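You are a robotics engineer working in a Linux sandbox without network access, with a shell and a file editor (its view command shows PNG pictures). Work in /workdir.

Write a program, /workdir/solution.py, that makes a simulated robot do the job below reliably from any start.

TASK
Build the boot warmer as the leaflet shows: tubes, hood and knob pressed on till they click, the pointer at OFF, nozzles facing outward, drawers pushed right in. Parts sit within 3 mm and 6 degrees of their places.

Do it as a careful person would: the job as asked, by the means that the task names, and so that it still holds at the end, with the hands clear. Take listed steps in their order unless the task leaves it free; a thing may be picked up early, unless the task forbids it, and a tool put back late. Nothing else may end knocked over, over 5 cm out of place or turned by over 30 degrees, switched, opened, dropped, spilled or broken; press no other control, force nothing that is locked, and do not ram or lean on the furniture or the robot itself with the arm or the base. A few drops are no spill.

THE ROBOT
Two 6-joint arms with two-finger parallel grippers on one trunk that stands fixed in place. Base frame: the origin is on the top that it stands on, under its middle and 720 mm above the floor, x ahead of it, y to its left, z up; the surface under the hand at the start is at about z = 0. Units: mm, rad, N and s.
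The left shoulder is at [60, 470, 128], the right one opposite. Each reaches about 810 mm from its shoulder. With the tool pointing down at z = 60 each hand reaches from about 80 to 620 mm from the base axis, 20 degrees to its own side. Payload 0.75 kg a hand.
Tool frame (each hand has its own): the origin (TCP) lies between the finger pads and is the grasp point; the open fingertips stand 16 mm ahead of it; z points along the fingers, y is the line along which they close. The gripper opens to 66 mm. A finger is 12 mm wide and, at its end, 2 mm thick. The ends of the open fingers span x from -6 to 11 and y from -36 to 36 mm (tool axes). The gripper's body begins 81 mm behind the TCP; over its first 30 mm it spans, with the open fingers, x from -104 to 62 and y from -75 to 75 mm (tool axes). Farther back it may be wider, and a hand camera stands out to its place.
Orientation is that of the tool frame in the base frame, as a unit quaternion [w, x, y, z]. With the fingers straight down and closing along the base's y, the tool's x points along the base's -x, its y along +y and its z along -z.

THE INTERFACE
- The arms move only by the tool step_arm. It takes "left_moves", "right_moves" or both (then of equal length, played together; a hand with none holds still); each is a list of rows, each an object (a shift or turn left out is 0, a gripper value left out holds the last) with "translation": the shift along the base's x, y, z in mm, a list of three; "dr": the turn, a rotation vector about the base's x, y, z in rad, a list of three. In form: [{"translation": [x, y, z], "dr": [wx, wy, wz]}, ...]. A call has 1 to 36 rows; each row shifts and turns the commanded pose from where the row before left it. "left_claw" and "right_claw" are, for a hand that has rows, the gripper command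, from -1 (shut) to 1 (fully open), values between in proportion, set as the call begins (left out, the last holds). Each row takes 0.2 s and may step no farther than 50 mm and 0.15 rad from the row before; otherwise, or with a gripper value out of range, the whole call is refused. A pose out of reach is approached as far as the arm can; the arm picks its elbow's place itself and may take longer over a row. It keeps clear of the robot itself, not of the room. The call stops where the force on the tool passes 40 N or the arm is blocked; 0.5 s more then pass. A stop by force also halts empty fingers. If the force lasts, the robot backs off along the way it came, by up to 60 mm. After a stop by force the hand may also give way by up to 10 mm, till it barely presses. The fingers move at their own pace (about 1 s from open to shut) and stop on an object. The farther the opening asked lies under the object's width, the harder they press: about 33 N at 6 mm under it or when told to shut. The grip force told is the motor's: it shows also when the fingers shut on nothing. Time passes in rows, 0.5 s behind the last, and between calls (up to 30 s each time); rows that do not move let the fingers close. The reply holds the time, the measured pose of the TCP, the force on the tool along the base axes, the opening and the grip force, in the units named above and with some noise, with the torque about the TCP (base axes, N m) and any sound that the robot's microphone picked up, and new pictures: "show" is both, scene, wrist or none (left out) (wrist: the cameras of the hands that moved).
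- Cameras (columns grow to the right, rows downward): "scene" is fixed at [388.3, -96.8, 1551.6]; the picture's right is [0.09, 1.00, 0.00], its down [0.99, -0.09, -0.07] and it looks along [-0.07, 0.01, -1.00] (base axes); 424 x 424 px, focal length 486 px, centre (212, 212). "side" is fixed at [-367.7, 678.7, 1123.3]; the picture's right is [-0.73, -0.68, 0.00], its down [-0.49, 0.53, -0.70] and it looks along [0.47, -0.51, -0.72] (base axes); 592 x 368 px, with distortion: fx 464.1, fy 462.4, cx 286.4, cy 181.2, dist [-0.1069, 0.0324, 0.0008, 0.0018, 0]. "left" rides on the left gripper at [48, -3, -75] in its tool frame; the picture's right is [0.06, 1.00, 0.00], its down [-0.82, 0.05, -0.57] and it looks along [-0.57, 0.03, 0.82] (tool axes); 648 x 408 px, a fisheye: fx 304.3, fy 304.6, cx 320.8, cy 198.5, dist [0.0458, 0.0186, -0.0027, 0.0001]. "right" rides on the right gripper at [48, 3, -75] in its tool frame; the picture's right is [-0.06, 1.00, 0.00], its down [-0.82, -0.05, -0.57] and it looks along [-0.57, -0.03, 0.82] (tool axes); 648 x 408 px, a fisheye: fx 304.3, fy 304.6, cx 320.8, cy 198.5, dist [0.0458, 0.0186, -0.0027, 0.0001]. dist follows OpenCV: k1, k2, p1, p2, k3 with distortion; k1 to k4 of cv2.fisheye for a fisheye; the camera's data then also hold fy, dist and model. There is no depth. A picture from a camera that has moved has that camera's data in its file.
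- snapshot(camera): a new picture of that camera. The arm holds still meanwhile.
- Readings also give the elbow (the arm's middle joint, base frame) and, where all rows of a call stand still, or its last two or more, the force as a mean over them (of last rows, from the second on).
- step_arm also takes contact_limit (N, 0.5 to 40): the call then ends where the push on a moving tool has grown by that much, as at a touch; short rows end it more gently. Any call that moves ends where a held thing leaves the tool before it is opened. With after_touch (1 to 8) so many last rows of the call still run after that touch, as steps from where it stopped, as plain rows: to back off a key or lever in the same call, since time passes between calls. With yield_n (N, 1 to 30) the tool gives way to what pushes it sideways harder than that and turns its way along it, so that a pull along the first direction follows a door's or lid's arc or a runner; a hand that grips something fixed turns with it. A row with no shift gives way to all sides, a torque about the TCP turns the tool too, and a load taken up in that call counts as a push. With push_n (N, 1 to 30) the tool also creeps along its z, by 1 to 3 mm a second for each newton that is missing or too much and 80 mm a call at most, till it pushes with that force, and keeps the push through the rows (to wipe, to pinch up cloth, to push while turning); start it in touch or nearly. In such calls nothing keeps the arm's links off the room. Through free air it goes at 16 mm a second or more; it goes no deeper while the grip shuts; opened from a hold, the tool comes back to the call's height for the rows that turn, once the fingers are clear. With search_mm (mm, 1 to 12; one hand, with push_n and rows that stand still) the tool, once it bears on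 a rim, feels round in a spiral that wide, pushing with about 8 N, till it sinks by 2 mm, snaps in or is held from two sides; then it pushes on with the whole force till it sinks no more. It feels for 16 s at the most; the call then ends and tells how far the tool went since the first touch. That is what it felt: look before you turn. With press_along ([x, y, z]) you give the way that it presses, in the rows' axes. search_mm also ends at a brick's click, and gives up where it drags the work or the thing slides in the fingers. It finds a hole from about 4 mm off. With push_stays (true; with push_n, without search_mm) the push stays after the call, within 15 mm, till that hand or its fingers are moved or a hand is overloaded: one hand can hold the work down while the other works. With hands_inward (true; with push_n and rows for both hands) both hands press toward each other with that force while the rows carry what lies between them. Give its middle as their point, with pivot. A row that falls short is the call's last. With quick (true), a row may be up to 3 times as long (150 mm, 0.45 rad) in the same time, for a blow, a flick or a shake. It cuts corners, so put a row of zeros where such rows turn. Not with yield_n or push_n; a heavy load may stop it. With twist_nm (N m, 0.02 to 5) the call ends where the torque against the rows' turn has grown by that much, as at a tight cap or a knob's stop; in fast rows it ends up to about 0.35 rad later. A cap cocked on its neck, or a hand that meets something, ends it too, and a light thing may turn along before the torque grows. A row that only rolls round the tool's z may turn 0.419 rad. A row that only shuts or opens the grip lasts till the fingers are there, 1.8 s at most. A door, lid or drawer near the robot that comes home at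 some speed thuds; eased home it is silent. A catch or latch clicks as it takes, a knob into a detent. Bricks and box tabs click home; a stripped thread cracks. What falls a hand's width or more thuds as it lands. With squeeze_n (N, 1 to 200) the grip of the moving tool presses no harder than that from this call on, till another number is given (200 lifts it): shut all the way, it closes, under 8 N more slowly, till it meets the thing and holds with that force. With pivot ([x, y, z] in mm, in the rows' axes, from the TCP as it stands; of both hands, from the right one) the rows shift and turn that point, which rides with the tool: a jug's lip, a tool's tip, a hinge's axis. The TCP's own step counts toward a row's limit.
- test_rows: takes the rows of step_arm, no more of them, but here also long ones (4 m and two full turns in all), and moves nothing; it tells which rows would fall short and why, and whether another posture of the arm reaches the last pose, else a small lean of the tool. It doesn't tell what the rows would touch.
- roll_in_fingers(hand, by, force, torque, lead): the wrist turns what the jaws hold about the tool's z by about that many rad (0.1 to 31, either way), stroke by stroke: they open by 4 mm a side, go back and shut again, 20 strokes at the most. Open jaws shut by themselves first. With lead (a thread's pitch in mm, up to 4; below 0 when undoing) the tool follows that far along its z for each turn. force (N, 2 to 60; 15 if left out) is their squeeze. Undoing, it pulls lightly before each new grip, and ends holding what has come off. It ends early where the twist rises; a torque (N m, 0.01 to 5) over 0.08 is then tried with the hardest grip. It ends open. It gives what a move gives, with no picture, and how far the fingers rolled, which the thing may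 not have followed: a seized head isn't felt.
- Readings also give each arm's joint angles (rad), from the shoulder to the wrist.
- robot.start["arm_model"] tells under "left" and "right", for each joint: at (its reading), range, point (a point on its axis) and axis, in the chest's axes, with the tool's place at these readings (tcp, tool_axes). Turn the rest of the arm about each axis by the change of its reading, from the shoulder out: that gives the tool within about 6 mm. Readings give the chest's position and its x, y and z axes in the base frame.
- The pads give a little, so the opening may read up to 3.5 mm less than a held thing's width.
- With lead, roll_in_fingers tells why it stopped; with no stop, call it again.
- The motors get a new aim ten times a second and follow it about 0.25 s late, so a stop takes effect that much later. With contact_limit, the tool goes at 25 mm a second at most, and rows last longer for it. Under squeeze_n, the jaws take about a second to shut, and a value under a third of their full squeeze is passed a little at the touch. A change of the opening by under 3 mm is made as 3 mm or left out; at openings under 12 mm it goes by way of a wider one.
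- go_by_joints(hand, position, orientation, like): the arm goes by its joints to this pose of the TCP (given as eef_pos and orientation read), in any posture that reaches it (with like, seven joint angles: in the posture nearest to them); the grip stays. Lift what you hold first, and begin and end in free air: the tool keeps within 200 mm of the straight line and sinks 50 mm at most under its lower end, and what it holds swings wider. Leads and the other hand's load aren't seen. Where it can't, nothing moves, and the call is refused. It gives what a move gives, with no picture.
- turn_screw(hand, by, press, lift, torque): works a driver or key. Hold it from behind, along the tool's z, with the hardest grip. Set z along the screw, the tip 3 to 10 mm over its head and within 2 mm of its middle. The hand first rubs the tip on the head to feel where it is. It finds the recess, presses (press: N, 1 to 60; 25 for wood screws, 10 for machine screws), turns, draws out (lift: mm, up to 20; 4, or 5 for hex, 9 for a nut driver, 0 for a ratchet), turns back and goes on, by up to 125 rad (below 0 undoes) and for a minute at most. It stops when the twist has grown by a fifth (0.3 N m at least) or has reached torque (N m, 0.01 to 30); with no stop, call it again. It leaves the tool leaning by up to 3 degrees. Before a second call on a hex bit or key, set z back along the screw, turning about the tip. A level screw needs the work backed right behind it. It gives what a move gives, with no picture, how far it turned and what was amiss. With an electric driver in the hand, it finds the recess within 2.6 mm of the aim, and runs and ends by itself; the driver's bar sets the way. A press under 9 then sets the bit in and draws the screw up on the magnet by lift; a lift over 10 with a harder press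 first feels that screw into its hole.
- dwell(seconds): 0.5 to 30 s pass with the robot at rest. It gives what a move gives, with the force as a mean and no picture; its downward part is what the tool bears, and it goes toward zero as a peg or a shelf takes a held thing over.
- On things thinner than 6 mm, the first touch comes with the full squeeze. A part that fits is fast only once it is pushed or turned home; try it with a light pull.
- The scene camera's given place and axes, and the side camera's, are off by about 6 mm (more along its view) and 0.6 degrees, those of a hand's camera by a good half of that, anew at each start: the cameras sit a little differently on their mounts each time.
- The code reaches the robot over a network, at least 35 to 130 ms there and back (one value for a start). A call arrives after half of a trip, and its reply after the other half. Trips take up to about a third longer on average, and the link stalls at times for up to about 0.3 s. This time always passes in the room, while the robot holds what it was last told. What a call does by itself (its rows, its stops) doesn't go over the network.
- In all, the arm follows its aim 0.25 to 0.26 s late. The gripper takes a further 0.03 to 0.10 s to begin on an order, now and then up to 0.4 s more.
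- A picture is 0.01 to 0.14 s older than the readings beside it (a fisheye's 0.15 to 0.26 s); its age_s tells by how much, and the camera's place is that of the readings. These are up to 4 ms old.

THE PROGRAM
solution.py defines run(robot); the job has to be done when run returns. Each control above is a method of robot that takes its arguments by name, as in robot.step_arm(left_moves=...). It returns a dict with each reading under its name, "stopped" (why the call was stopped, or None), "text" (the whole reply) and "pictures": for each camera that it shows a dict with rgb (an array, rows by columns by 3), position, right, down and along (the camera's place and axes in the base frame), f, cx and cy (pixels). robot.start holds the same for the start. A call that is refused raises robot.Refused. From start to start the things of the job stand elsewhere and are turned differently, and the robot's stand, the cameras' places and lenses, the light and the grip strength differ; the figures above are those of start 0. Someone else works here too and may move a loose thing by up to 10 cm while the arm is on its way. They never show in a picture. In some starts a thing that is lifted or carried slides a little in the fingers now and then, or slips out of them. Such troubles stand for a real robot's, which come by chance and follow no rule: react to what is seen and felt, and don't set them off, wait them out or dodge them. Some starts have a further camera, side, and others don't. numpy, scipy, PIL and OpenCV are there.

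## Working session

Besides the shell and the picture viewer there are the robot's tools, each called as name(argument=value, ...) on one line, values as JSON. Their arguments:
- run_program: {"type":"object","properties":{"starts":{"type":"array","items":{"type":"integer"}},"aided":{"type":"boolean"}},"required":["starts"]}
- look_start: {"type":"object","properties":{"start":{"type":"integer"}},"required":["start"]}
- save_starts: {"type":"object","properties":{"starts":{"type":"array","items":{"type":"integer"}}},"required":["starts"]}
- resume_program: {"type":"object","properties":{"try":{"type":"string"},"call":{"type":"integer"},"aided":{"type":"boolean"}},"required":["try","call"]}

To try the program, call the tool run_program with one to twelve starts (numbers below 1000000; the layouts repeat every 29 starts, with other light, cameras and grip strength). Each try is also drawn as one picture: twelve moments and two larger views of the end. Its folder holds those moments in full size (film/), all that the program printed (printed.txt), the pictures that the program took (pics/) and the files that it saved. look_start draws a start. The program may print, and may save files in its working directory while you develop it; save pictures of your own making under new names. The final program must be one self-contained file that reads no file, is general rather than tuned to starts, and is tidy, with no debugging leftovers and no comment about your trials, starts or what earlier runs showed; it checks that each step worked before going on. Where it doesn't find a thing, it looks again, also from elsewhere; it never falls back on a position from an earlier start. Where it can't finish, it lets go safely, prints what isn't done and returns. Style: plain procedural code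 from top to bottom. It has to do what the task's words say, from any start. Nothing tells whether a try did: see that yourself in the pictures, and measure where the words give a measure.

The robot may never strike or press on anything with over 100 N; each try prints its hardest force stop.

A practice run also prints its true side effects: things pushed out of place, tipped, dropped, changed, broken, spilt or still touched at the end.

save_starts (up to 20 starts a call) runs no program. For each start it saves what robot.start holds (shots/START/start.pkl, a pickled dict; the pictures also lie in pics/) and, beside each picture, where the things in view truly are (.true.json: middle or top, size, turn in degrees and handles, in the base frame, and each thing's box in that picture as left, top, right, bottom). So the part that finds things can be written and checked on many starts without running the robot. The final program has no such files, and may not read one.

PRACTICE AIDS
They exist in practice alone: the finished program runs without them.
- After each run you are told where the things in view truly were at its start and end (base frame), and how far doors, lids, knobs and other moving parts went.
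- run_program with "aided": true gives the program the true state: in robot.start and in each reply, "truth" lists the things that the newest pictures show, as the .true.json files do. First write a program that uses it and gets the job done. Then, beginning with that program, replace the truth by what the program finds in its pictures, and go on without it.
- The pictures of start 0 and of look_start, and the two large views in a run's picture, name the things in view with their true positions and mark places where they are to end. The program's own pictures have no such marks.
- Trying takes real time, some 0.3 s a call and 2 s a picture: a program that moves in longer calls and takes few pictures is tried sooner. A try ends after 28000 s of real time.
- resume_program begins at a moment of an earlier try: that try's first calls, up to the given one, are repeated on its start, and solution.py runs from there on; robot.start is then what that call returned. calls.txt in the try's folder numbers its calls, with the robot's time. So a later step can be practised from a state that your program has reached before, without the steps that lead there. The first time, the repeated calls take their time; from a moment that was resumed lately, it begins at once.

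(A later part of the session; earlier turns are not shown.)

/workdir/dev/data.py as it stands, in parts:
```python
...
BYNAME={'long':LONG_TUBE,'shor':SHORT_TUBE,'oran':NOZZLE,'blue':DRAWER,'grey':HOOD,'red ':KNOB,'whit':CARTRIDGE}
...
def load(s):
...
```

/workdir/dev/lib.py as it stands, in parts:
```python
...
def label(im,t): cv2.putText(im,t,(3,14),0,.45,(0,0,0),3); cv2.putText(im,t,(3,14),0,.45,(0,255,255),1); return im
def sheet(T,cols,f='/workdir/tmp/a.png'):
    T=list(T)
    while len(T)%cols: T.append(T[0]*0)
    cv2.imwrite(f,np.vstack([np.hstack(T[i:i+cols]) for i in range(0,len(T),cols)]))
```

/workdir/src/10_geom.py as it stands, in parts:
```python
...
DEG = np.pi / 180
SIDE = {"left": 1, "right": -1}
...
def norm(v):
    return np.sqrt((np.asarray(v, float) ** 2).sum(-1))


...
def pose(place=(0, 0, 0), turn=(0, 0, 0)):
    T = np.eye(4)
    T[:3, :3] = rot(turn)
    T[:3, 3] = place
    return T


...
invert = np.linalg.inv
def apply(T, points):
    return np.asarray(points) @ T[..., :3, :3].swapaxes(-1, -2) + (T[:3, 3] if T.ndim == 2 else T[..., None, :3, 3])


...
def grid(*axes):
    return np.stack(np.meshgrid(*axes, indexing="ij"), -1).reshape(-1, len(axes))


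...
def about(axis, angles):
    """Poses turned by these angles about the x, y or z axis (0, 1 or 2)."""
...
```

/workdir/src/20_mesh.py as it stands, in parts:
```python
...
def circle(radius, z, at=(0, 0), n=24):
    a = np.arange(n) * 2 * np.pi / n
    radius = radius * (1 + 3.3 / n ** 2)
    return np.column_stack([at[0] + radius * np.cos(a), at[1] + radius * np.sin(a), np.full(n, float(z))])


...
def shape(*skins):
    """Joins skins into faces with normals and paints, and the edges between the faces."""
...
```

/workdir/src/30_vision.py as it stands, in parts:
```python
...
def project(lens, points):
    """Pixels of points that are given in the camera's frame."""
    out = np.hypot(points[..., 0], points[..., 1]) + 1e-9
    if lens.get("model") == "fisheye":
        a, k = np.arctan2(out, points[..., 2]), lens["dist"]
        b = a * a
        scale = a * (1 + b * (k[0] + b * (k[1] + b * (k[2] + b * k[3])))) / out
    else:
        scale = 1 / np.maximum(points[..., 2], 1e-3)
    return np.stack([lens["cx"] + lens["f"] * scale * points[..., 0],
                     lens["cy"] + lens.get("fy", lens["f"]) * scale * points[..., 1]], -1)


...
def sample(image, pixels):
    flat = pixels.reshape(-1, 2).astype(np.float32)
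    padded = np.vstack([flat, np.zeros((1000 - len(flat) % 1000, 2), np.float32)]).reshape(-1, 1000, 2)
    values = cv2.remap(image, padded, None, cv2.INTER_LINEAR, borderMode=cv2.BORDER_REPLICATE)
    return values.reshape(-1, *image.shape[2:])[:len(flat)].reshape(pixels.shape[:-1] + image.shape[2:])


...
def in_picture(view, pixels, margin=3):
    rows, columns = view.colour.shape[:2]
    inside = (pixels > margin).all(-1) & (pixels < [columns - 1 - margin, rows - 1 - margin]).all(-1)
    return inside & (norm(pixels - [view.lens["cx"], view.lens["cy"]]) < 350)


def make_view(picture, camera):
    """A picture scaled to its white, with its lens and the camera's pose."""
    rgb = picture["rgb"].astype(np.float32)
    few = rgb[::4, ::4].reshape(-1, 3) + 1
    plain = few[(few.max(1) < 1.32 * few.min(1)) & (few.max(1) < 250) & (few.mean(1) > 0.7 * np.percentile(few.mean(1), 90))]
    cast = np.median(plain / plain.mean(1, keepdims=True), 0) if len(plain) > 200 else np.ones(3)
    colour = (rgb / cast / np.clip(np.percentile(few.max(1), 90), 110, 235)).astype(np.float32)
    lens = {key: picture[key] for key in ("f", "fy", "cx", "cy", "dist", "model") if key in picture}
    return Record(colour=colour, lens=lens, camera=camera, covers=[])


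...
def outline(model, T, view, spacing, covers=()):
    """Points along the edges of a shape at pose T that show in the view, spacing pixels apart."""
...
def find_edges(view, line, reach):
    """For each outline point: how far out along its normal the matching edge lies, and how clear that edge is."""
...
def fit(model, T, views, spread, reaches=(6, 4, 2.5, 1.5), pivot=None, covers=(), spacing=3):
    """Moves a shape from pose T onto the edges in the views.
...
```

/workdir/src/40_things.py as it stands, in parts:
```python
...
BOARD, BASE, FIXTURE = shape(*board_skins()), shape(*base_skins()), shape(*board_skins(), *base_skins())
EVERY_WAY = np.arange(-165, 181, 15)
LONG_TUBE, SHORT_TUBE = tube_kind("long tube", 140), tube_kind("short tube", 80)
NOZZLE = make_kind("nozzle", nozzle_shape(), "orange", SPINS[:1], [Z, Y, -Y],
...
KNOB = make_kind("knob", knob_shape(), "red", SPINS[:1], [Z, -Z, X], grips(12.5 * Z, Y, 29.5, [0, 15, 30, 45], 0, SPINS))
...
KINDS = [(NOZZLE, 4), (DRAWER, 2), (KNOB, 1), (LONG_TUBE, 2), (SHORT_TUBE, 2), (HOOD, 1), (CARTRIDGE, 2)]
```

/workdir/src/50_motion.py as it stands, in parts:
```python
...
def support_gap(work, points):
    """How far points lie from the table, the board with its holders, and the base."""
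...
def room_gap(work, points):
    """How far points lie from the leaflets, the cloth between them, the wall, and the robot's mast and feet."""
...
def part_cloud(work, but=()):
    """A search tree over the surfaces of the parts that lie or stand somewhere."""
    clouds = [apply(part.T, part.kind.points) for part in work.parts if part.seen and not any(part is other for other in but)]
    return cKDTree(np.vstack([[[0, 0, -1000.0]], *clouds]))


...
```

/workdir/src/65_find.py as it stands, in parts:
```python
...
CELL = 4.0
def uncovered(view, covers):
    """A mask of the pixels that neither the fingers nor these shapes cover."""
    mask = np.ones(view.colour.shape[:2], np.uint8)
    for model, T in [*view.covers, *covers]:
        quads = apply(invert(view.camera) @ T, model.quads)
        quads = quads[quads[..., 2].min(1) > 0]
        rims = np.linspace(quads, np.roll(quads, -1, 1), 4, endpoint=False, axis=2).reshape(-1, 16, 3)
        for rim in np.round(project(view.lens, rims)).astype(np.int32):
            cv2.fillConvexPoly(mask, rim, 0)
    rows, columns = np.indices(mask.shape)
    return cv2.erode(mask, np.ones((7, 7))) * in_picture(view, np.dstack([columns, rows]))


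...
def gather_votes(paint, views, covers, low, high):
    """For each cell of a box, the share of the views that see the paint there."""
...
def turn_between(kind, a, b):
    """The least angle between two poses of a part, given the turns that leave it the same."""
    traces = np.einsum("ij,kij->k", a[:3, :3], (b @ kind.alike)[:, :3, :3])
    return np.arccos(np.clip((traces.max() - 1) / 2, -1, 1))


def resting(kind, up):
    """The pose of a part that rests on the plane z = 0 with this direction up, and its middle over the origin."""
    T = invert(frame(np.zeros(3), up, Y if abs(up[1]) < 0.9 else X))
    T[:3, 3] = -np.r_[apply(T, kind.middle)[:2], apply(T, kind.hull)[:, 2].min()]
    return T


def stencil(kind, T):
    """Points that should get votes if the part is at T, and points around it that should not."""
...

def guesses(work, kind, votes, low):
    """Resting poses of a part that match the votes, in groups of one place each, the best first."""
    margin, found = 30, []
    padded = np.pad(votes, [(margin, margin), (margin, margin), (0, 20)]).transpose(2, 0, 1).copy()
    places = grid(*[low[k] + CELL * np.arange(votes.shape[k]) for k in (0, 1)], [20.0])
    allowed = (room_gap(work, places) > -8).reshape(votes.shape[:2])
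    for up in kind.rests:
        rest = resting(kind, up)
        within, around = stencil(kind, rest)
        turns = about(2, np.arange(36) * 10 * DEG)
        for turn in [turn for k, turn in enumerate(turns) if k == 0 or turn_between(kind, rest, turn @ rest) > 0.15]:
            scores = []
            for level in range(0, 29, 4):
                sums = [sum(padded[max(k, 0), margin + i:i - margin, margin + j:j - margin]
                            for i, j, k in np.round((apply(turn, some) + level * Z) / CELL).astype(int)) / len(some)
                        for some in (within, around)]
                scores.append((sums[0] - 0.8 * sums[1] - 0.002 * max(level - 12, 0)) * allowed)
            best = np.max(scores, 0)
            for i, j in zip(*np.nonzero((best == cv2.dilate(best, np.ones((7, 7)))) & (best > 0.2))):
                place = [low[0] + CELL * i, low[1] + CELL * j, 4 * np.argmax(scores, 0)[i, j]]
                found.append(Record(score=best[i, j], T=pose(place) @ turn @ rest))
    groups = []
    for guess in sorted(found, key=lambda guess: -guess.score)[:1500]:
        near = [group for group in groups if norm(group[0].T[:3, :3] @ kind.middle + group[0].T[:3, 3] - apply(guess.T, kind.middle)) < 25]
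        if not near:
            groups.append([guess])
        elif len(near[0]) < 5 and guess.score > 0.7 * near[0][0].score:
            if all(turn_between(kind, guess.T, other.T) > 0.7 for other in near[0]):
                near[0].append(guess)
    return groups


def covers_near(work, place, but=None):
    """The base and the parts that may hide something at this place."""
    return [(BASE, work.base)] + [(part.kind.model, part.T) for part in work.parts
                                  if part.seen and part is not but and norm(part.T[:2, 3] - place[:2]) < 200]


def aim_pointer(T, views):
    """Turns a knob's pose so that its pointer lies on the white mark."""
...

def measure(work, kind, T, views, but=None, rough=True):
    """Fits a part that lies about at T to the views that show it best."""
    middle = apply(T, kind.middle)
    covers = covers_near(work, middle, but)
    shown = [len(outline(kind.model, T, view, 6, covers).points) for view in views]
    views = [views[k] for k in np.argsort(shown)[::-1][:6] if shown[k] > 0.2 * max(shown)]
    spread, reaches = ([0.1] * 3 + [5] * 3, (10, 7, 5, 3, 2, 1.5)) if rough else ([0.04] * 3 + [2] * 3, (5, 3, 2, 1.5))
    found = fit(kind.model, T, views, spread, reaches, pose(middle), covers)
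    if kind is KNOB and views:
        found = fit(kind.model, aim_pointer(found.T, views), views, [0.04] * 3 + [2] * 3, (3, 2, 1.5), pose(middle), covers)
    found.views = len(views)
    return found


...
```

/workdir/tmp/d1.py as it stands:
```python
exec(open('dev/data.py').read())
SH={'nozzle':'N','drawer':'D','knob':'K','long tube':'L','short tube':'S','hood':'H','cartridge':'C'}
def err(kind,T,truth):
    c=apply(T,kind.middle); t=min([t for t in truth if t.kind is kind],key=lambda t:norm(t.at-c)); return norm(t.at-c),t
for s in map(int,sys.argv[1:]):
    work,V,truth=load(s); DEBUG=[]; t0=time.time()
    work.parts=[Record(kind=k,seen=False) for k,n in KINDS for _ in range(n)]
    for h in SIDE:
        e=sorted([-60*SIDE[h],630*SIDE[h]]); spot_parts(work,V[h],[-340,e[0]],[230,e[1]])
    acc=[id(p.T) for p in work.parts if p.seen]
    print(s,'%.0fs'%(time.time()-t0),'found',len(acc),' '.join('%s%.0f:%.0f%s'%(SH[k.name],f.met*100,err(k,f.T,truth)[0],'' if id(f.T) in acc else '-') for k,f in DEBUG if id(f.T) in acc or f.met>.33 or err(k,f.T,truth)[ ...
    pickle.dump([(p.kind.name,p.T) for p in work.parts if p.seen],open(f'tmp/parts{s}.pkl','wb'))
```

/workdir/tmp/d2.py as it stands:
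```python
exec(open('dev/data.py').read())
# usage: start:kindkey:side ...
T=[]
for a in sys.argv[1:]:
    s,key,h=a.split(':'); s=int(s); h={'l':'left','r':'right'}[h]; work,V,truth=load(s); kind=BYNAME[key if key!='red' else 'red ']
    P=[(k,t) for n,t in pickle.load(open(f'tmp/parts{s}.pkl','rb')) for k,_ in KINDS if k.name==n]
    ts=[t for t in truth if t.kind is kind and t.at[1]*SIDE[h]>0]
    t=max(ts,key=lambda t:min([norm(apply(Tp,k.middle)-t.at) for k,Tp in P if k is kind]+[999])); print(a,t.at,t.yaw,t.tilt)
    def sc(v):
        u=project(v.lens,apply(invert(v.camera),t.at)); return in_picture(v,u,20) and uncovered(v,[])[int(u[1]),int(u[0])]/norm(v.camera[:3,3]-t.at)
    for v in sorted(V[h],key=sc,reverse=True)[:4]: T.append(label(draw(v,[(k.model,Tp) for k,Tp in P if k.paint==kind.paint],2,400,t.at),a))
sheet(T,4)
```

View /workdir/tmp/a.png

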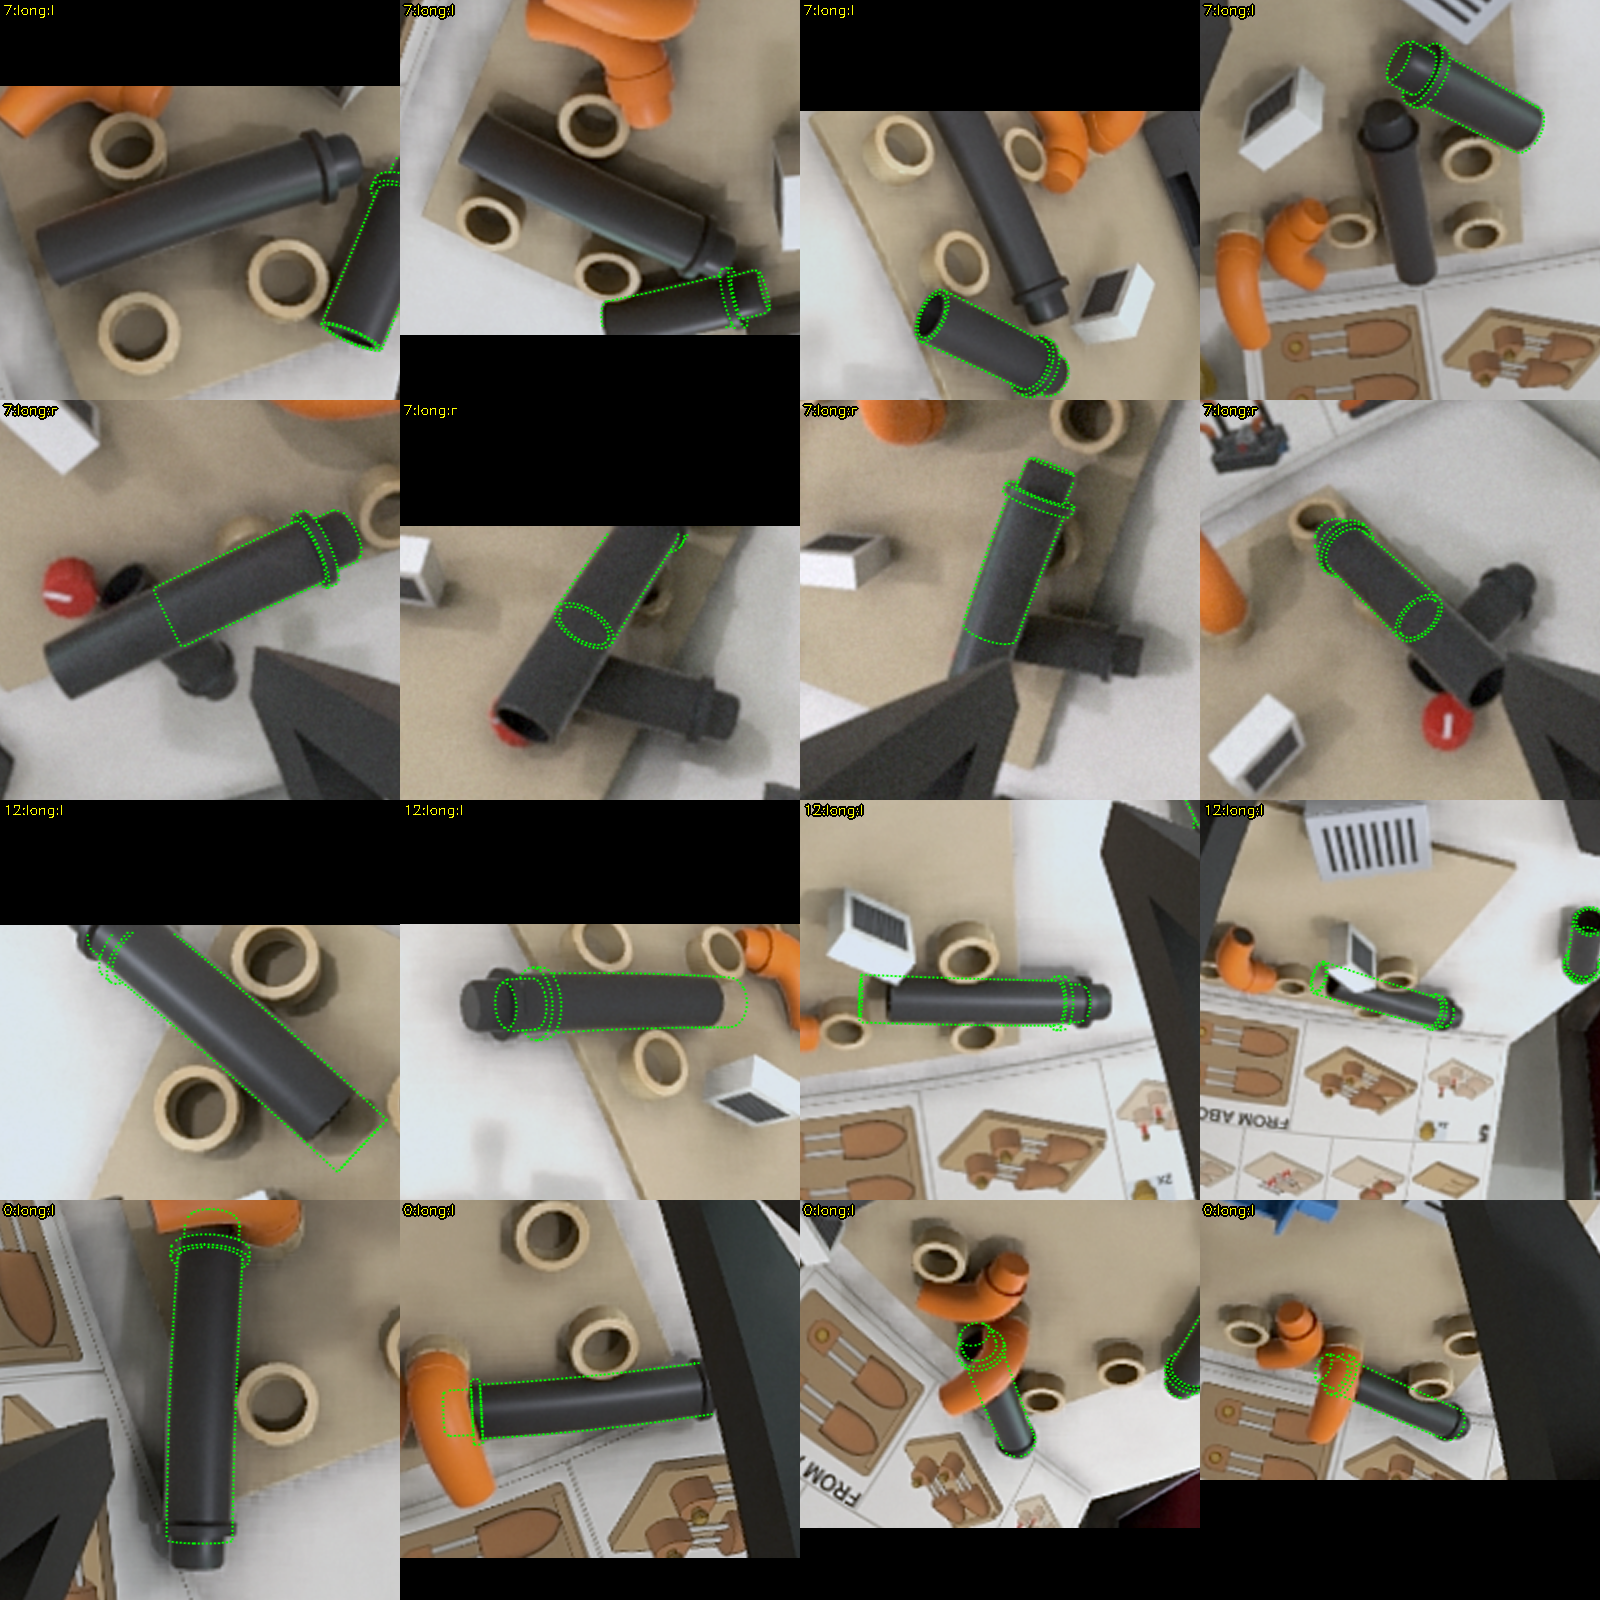

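```bash
cd /workdir; python3 - <<'E'
p='/workdir/src/65_find.py'; s=open(p).read()
a=s.index('def measure(')
s=s[:a]+'''def slide_tube(kind, T, views, covers, reach, flips=(0,)):
    """Slides a tube along its axis, maybe also end for end, to where its flange and its ends meet edges."""
    shifts, tries = np.outer(np.arange(-reach, reach + 1, 1.5), Z), []
    masks = [uncovered(view, covers) for view in views]
    for flip in flips:
        start, scores = T @ pose(kind.middle, flip * X) @ pose(-kind.middle), np.zeros(len(shifts))
        for view, mask in zip(views, masks):
            line = outline(kind.model, start, Record(**{**vars(view), "covers": []}), 4)
            if len(line.points):
                pixels = project(view.lens, apply(invert(view.camera) @ start, line.points + shifts[:, None]))
                line = Record(**{key: np.concatenate([value] * len(shifts)) for key, value in vars(line).items()})
                line.pixels = pixels.reshape(-1, 2)
                offset, clear = find_edges(view, line, 1.5)
                scores += ((clear * np.exp(-0.4 * offset ** 2) - 0.3).reshape(len(shifts), -1) * sample(mask, pixels)).sum(1)
        tries.append((scores.max(), start @ pose(shifts[scores.argmax()])))
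    return max(tries, key=lambda tried: tried[0])[1]


def measure(work, kind, T, views, but=None, rough=True, most=6):
    """Fits a part that lies about at T to the views that show it best."""
    middle = apply(T, kind.middle)
    covers = covers_near(work, middle, but)
    shown = [len(outline(kind.model, T, view, 12, covers[:1]).points) for view in views]
    views = [views[k] for k in np.argsort(shown)[::-1][:most] if shown[k] > 0.2 * max(shown)]
    if rough:
        T = fit(kind.model, T, views, [0.15] * 3 + [6] * 3, (10, 7, 5, 3), pose(middle), covers, 6).T
    if kind in TUBES:
        T = slide_tube(kind, T, views, covers, *((36, (0, np.pi)) if rough else (9,)))
    if kind is KNOB and views:
        T = aim_pointer(T, views)
    found = fit(kind.model, T, views, [0.05] * 3 + [2.5] * 3, (4, 2.5, 1.5), pose(apply(T, kind.middle)), covers)
    found.kind, found.views = kind, len(views)
    return found


def has_room(work, kind, T):
    """Whether a part at T stays out of what carries it and of the other parts."""
    points = apply(T, kind.few)
    return (support_gap(work, points) < -5).mean() < 0.25 and (part_cloud(work).query(points)[0] < 3).mean() < 0.2


def spot_parts(work, views, low, high):
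    """Looks for the parts whose places are not known in the views, within a rectangle of the bench."""
    for paint in ("orange", "blue", "red", "dark", "dark", "grey", "white"):
        wanted = [part for part in work.parts if part.kind.paint == paint and not part.seen]
        if not wanted:
            continue
        covers = [(part.kind.model, part.T) for part in work.parts if part.seen] + [(BASE, work.base)] * (paint == "dark")
        votes, fits = gather_votes(paint, views, covers, [*low, 0], [*high, np.ptp(wanted[0].kind.hull, axis=0).max() + 30]), []
        for kind in {part.kind.name: part.kind for part in wanted}.values():
            for group in guesses(work, kind, votes, low)[:4]:
                best = max((measure(work, kind, guess.T, views, most=4) for guess in group), key=lambda found: found.met)
                if best.met > 0.3:
                    fits.append(measure(work, kind, best.T, views, rough=best.met < 0.6))
        for found in sorted(fits, key=lambda found: (0.35 - found.met) * len(found.kind.points)):
            DEBUG.append((found.kind, found))
            part = next((part for part in wanted if part.kind is found.kind and not part.seen), None)
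            if part and found.met > 0.47 and found.views > 1 and has_room(work, found.kind, found.T):
                part.T, part.seen, part.met = found.T, True, found.met
'''
s=s.replace("elif len(near[0]) < 5 and guess.score > 0.7 * near[0][0].score:","elif len(near[0]) < (1 if kind in TUBES or kind is KNOB else 4) and guess.score > 0.75 * near[0][0].score:")
open(p,'w').write(s)
p='/workdir/src/40_things.py'; s=open(p).read()
s=s.replace('LONG_TUBE, SHORT_TUBE = tube_kind','LONG_TUBE, SHORT_TUBE = TUBES = tube_kind')
open(p,'w').write(s)
E
export OMP_NUM_THREADS=1 OPENBLAS_NUM_THREADS=1; python3 -m cProfile -s tottime tmp/d1.py 0 > tmp/prof.txt & python3 tmp/d1.py 7 12; wait; head -32 tmp/prof.txt | cut -c1-150
```

```text
7 58s found 14 N69:1 N57:0 N33:30- D64:0 L51:1 L51:1- S57:1 S34:119- H82:1 H36:375- C75:0 N79:0 N67:1 N47:31- D62:0 K54:2 L60:1 L59:1- S54:70- S53:70- S55:0 C87:0
12 55s found 14 N74:1 N64:1 N33:31- D71:1 L64:0 L63:0- S65:1 S56:182- S56:182- S39:209- H82:1 H47:286- H43:295- C78:1 N77:0 N50:6 D66:1 K78:1 L67:0 L66:1- S69:1 S64:143- L47:178- C86:0
0 61s found 14 N73:1 N66:0 N35:31- D62:1 L63:1 L63:1- S67:0 S42:170- H84:0 C83:3 C38:288- N66:0 N61:0 N41:29- D68:1 K71:2 L62:2 S74:1 S72:1- C84:1 C34
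         15765181 function calls (15748820 primitive calls) in 63.074 seconds

   Ordered by: internal time

   ncalls  tottime  percall  cumtime  percall filename:lineno(function)
    23590   11.947    0.001   15.474    0.001 {built-in method builtins.sum}
   504200    8.357    0.000    8.357    0.000 {method 'reduce' of 'numpy.ufunc' objects}
    21416    3.742    0.000    4.560    0.000 30_vision.py:8(project)
    10239    3.390    0.000    3.390    0.000 {method 'argmax' of 'numpy.ndarray' objects}
    29633    2.580    0.000    6.348    0.000 20_mesh.py:78(hidden)
   311580    2.406    0.000    2.564    0.000 10_geom.py:59(apply)
     4006    1.997    0.000    6.297    0.002 30_vision.py:115(find_edges)
    12466    1.904    0.000    1.904    0.000 {remap}
  1186720    1.877    0.000    2.075    0.000 65_find.py:86(<genexpr>)
    10590    1.760    0.000    6.263    0.001 30_vision.py:44(in_picture)
     6256    1.593    0.000   11.486    0.002 30_vision.py:79(outline)
       15    1.427    0.095   21.425    1.428 65_find.py:73(guesses)
   331937    1.383    0.000    6.438    0.000 10_geom.py:32(norm)
    37113    1.082    0.000    1.082    0.000 {method 'nonzero' of 'numpy.ndarray' objects}
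    50711    0.991    0.000    2.803    0.000 numeric.py:1556(cross)
    32677    0.861    0.000    0.888    0.000 shape_base.py:380(stack)
   360355    0.739    0.000    1.173    0.000 numeric.py:1420(normalize_axis_tuple)
   210682    0.693    0.000    0.693    0.000 {method 'astype' of 'numpy.ndarray' objects}
     9815    0.576    0.000    1.097    0.000 30_vision.py:61(paint_match)
       12    0.549    0.046   16.044    1.337 65_find.py:32(gather_votes)
   822320    0.534    0.000    0.534    0.000 {built-in method numpy.asarray}
    16024    0.505    0.000    1.452    0.000 30_vision.py:119(<genexpr>)
   164245    0.491    0.000    1.779    0.000 numeric.py:1482(moveaxis)
    31833    0.487    0.000    0.637    0.000 numeric.py:1219(roll)
   437856    0.481    0.000    0.481    0.000 {fillConvexPoly}
    42636    0.436    0.000    0.886    0.000 _linalg.py:557(inv)
```

```bash
cd /workdir; python3 - <<'E'
p='/workdir/src/65_find.py'; s=open(p).read()
a=s.index('def guesses('); b=s.index('def covers_near')
s=s[:a]+'''def guesses(work, kind, votes, low):
    """Resting poses of a part that match the votes, in groups of one place each, the best first."""
    places = grid(*[low[k] + CELL * np.arange(votes.shape[k]) for k in (0, 1)], [0.0])
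    promise = cv2.GaussianBlur(votes[..., 3:].max(2), (0, 0), 3).ravel() * (room_gap(work, places + 20 * Z) > -8)
    likely = np.argsort(-promise)[:1200 if kind.paint in ("orange", "blue", "red") else 3500]
    places = (places[likely, None] + np.outer([0, 4, 8, 12, 20, 28], Z)).reshape(-1, 3)
    padded, found = np.pad(votes, 30), []
    strides = np.array(padded.strides) // padded.itemsize
    cells = (np.round((places - [*low, 0]) / CELL).astype(int) + 30) @ strides
    for up in kind.rests:
        rest = resting(kind, up)
        stencils = stencil(kind, rest)
        for turn in about(2, np.arange(36) * 10 * DEG):
            if turn[0, 0] < 1 and turn_between(kind, rest, turn @ rest) < 0.15:
                continue
            within, around = (padded.take(cells + (np.round(apply(turn, some) / CELL).astype(int) @ strides)[:, None]).mean(0)
                              for some in stencils)
            scores = within - 0.8 * around - 0.002 * np.maximum(places[:, 2] - 12, 0)
            while scores.max() > 0.2:
                best = scores.argmax()
                found.append(Record(score=scores[best], at=places[best], T=pose(places[best]) @ turn @ rest))
                scores[norm(places[:, :2] - places[best, :2]) < 25] = 0
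    groups = []
    for guess in sorted(found, key=lambda guess: -guess.score):
        near = next((group for group in groups if norm(group[0].at[:2] - guess.at[:2]) < (35 if kind in TUBES else 25)), None)
        if not near:
            groups.append([guess])
        elif len(near) < (1 if kind in TUBES else 4) and guess.score > 0.75 * near[0].score:
            if all(turn_between(kind, guess.T, other.T) > 0.7 for other in near):
                near.append(guess)
    return groups


'''+s[b:]
s=s.replace('''    mask = np.ones(view.colour.shape[:2], np.uint8)
''','''    mask = cv2.circle(np.zeros(view.colour.shape[:2], np.uint8), (int(view.lens["cx"]), int(view.lens["cy"])), 350, 1, -1)
''').replace('''    rows, columns = np.indices(mask.shape)
    return cv2.erode(mask, np.ones((7, 7))) * in_picture(view, np.dstack([columns, rows]))''','''    return cv2.erode(mask, np.ones((7, 7)), borderValue=0)''')
open(p,'w').write(s)
p='/workdir/src/10_geom.py'; s=open(p).read()
s=s.replace("    return np.sqrt((np.asarray(v, float) ** 2).sum(-1))",'    return np.sqrt(np.einsum("...i,...i", v, v))')
open(p,'w').write(s)
p='/workdir/src/30_vision.py'; s=open(p).read()
s=s.replace('''a, k = np.arctan2(out, points[..., 2]), lens["dist"]''','''a, k = np.arctan2(out, points[..., 2]), lens["dist"].tolist()''')
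s=s.replace('''    inside = (pixels > margin).all(-1) & (pixels < [columns - 1 - margin, rows - 1 - margin]).all(-1)
    return inside & (norm(pixels - [view.lens["cx"], view.lens["cy"]]) < 350)''','''    x, y = pixels[..., 0], pixels[..., 1]
    inside = (x > margin) & (y > margin) & (x < columns - 1 - margin) & (y < rows - 1 - margin)
    return inside & (np.hypot(x - view.lens["cx"], y - view.lens["cy"]) < 350)''')
s=s.replace('''    return Record(colour=colour, lens=lens''','''    lens["dist"] = np.array(lens.get("dist", []))
    return Record(colour=colour, lens=lens''') if False else s
s=s.replace('lens["dist"].tolist()','[float(k) for k in lens["dist"]]')
open(p,'w').write(s)
E
export OMP_NUM_THREADS=1 OPENBLAS_NUM_THREADS=1; python3 -m cProfile -s tottime tmp/d1.py 0 > tmp/prof.txt & python3 tmp/d1.py 7; wait; head -22 tmp/prof.txt | cut -c1-150; python3 tmp/d2.py 12:oran:r
```

```text
7 37s found 14 N69:1 N57:0 N34:30- D64:0 L52:1 S57:1 L50:1- S36:67- S34:119- H82:1 H36:375- C75:2 N79:0 N67:1 N47:31- D62:0 K58:1 L59:1 L59:1- S54:70- S53:70- S56:0 C87:0
0 42s found 14 N73:1 N66:0 N35:31- D62:1 D38:27- L63:1 L63:1- S67:0 L44:198- S45:187- S42:170- H84:0 C83:3 C39:268- N66:0 N61:0 N41:29- D68:1 K77:1 L6
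         13715388 function calls (13698854 primitive calls) in 44.426 seconds

   Ordered by: internal time

   ncalls  tottime  percall  cumtime  percall filename:lineno(function)
     2480    4.262    0.002    4.262    0.002 {method 'take' of 'numpy.ndarray' objects}
    34045    3.124    0.000    7.676    0.000 20_mesh.py:78(hidden)
    23874    2.832    0.000    3.350    0.000 30_vision.py:8(project)
     4532    2.314    0.001    6.471    0.001 30_vision.py:116(find_edges)
    14084    2.145    0.000    2.145    0.000 {remap}
   180999    1.971    0.000    1.971    0.000 {method 'reduce' of 'numpy.ufunc' objects}
    98575    1.960    0.000    2.028    0.000 10_geom.py:59(apply)
     7051    1.853    0.000   13.613    0.002 30_vision.py:80(outline)
   200364    1.768    0.000    1.768    0.000 {built-in method numpy._core._multiarray_umath.c_einsum}
       15    1.679    0.112    9.342    0.623 65_find.py:72(guesses)
    41096    1.224    0.000    1.224    0.000 {method 'nonzero' of 'numpy.ndarray' objects}
    57715    1.151    0.000    3.273    0.000 numeric.py:1556(cross)
     3672    1.046    0.000    5.933    0.002 65_find.py:87(<genexpr>)
   409534    0.864    0.000    1.355    0.000 numeric.py:1420(normalize_axis_tuple)
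   197404    0.731    0.000    2.718    0.000 10_geom.py:32(norm)
    11137    0.608    0.000    1.207    0.000 30_vision.py:62(paint_match)
12:oran:r [ 141. -329.   40.] -11.0 29
```

View /workdir/tmp/a.png

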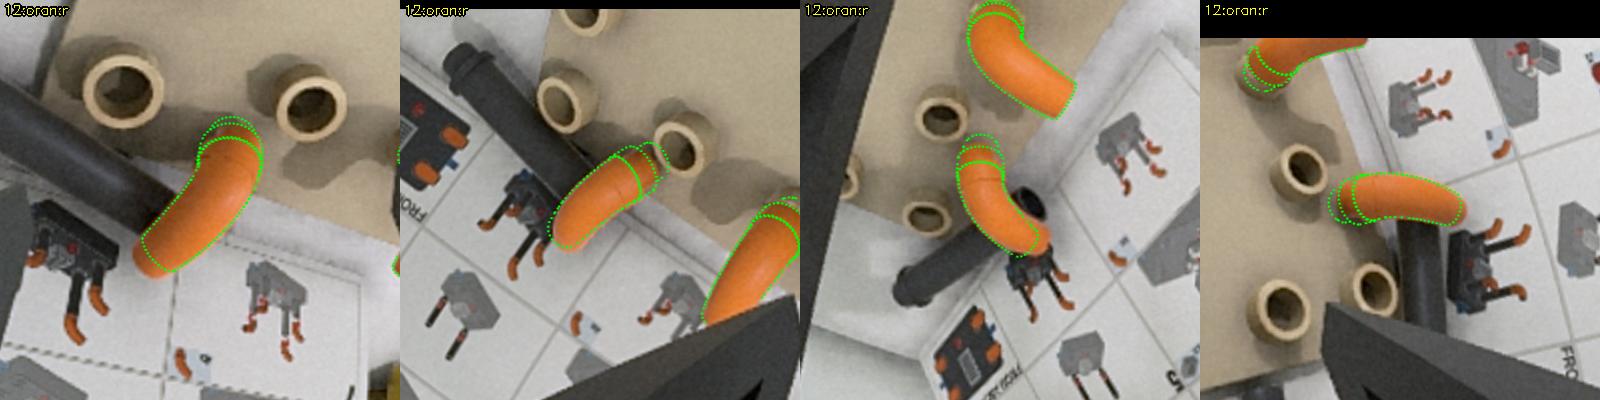

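```bash
cd /workdir; export OMP_NUM_THREADS=1 OPENBLAS_NUM_THREADS=1; sed -i 's/f.met>.33 or/f.met>.44 or/' tmp/d1.py; python3 tmp/d1.py 1 2 3 4 5 6 8 9 > tmp/o1.txt & python3 tmp/d1.py 10 11 13 14 15 17 19 12 > tmp/o2.txt; wait; cat tmp/o1.txt tmp/o2.txt
```

```text
1 35s found 14 N66:1 N50:1 D66:0 L60:1 S58:1 H80:0 C58:1 N72:0 N58:1 D60:1 K69:1 L52:1 L52:1- S57:1 S48:123- C76:0
2 33s found 13 N68:1 N55:1 D62:1 L57:1 L56:1- S63:1 S52:142- S44:201- H69:0 C80:0 N72:0 D57:0 K62:1 S71:1 L53:1 L53:1- L49:125- C80:0
3 32s found 12 N80:1 N78:1 D61:1 L69:1 S69:1 H89:1 C77:1 N66:1 D56:1 K89:0 L63:0 L63:0- S64:1 S50:111-
4 35s found 11 N81:0 D62:1 L66:1 S59:1 S50:105- H45:9- C72:1 N72:0 N63:1 D61:0 K69:1 L67:1 L67:1- S62:1 S58:136-
5 33s found 14 N73:1 N70:1 D61:1 L63:1 S67:1 L49:141- H58:7 C80:1 N72:0 N70:1 D70:1 K77:1 L71:0 L71:0- S79:1 S59:141- L51:133- C82:1
6 33s found 14 N59:1 N56:0 D58:0 L72:1 L71:1- S58:179- S55:2 H61:0 C74:1 N72:1 N70:1 D68:1 K83:1 L56:1 L52:0- L52:1- S49:144- S48:1 C71:0
8 34s found 14 N75:1 N65:0 D64:1 L71:2 L70:2- S60:1 S56:101- S52:156- L46:201- L45:237- L46:201- L45:237- H83:1 C71:1 N67:0 N63:1 D66:0 K78:1 L65:1 L65:1- S76:1 S75:1- L59:95- S57:96- C85:0
9 33s found 13 N76:0 N63:1 D62:0 D45:23- L71:1 S64:1 H79:0 H52:327- C74:0 N54:1 N52:1 D61:1 K83:1 L61:1 L59:1- S52:1 S51:128-
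10 39s found 11 N61:1 N55:1 D56:0 L58:2 L58:2- S59:1 S48:55- H65:7 C70:1 N67:1 D66:0 K66:1 S40:1- L37:4- L37:4- S40:1- L37:4- L37:4- C68:2
11 33s found 12 N71:1 N66:1 D63:0 L71:1 S62:1 H80:1 N73:0 N60:1 D76:0 K85:1 L67:0 S75:1 L46:168- S49:140-
13 29s found 14 N72:0 N59:1 D64:1 L63:2 L63:2- L56:289 S64:1 S60:95- S56:256 H80:1 C80:0 N65:1 N60:1 D68:1 D47:25- K86:1 C94:0
14 30s found 14 N66:1 N61:1 D59:0 L67:1 S56:1 H57:8 C78:0 N75:1 N73:1 D62:0 K80:1 L76:1 L75:2- L67:4- S66:1 S56:195- S52:148- C72:1
15 34s found 14 N72:1 N59:0 D62:0 L71:1 L70:1- S63:1 S54:169- S47:126- H57:8 C73:3 N73:0 N70:0 D69:1 K78:0 K77:0- L70:1 L69:0- S67:1 L51:168- S54:163- S51:126- C84:0
17 31s found 12 N71:0 N60:1 D60:1 L66:1 S52:111- S50:1 H67:0 N72:1 N57:1 D66:1 K71:1 L69:2 S65:0 L48:131- S50:132-
19 31s found 13 N65:0 N65:0 D66:0 L65:1 S74:1 L49:208- H70:0 C76:0 N81:1 N67:0 D68:0 K83:1 L60:2 S63:1
12 31s found 14 N74:1 N64:1 D71:1 L64:0 L63:0- S65:1 S56:182- H82:1 H46:32- H46:294- C78:1 N77:0 N50:6 D66:1 K78:1 L67:0 L66:1- S69:1 S64:143- L47:178- C86:0
```

```bash
cd /workdir; cat > tmp/d3.py <<'E'
exec(open('dev/data.py').read())
T=[]
for a in sys.argv[1:]:
    s,key,h=a.split(':'); s=int(s); h={'l':'left','r':'right'}[h]; work,V,truth=load(s); kind=BYNAME[key]
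    order=["orange","blue","red","dark","grey","white"]
    work.parts=[Record(kind=k,T=t,seen=True) for n,t in pickle.load(open(f'tmp/parts{s}.pkl','rb')) for k,_ in KINDS if k.name==n and order.index(k.paint)<order.index(kind.paint)]
    e=sorted([-60*SIDE[h],630*SIDE[h]]); low=[-340,e[0]]
    votes=gather_votes(kind.paint,V[h],[(p.kind.model,p.T) for p in work.parts]+[(BASE,work.base)]*(kind.paint=='dark'),[*low,0],[230,e[1],np.ptp(kind.hull,axis=0).max()+30])
    im=cv2.cvtColor(cv2.resize((np.clip(votes[...,3:].max(2),0,1)*255).astype(np.uint8),None,fx=3,fy=3,interpolation=0),cv2.COLOR_GRAY2BGR)
    px=lambda p:tuple(int(x) for x in ((p[:2]-low)/4*3)[::-1])
    G=guesses(work,kind,votes,low)
    for i,g in enumerate(G[:8]): cv2.putText(im,'%d:%.0f'%(i,g[0].score*100),px(g[0].at),0,.4,(0,255,0),1)
    for t in truth:
        if t.kind is kind and t.at[1]*SIDE[h]>0: cv2.circle(im,px(t.at),22,(0,0,255),1); print(a,t.at,t.tilt,[(i,len(g),['%.2f'%measure(work,kind,x.T,V[h],most=4).met for x in g]) for i,g in enumerate(G) if norm(g[0].at[:2]-t.at[:2])<25])
    T.append(label(im,a))
sheet(T,3)
E
python3 tmp/d3.py 11:whit:l 11:whit:r 17:whit:l 17:whit:r 9:whit:r 2:oran:r 3:oran:r 4:oran:l 13:long:l
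```

```text
11:whit:l [-132.  318.   31.] 0 [(12, 4, ['0.78', '0.21', '0.26', '0.21']), (32, 2, ['0.22', '0.19'])]
11:whit:r [ -91. -399.   31.] 0 [(6, 4, ['0.91', '0.61', '0.23', '0.25'])]
17:whit:l [-161.  316.   27.] 16 [(10, 4, ['0.59', '0.51', '0.72', '0.15'])]
17:whit:r [-207. -355.   22.] 0 [(13, 4, ['0.17', '0.14', '0.15', '0.17'])]
9:whit:r [-119. -464.   22.] 0 [(12, 4, ['0.70', '0.15', '0.10', '0.16'])]
2:oran:r [ 138. -220.   22.] 64 [(0, 4, ['0.20', '0.36', '0.33', '0.22']), (2, 2, ['0.23', '0.24']), (11, 3, ['0.17', '0.14', '0.10'])]
2:oran:r [  94. -295.   49.] 0 [(1, 1, ['0.71'])]
3:oran:r [  34. -197.   27.] 57 [(0, 3, ['0.28', '0.24', '0.28']), (4, 3, ['0.19', '0.21', '0.24']), (8, 4, ['0.25', '0.17', '0.14', '0.13'])]
3:oran:r [ 157. -277.   19.] 93 [(1, 4, ['0.39', '0.67', '0.22', '0.18'])]
4:oran:l [110. 194.  26.] 60 [(0, 3, ['0.27', '0.19', '0.86']), (2, 3, ['0.17', '0.20', '0.14']), (9, 4, ['0.22', '0.15', '0.14', '0.18'])]
4:oran:l [143. 316.  22.] 64 [(1, 3, ['0.29', '0.25', '0.28']), (3, 2, ['0.25', '0.32'])]
13:long:l [ 55. 421.  24.] 84 [(0, 1, ['0.69'])]
```

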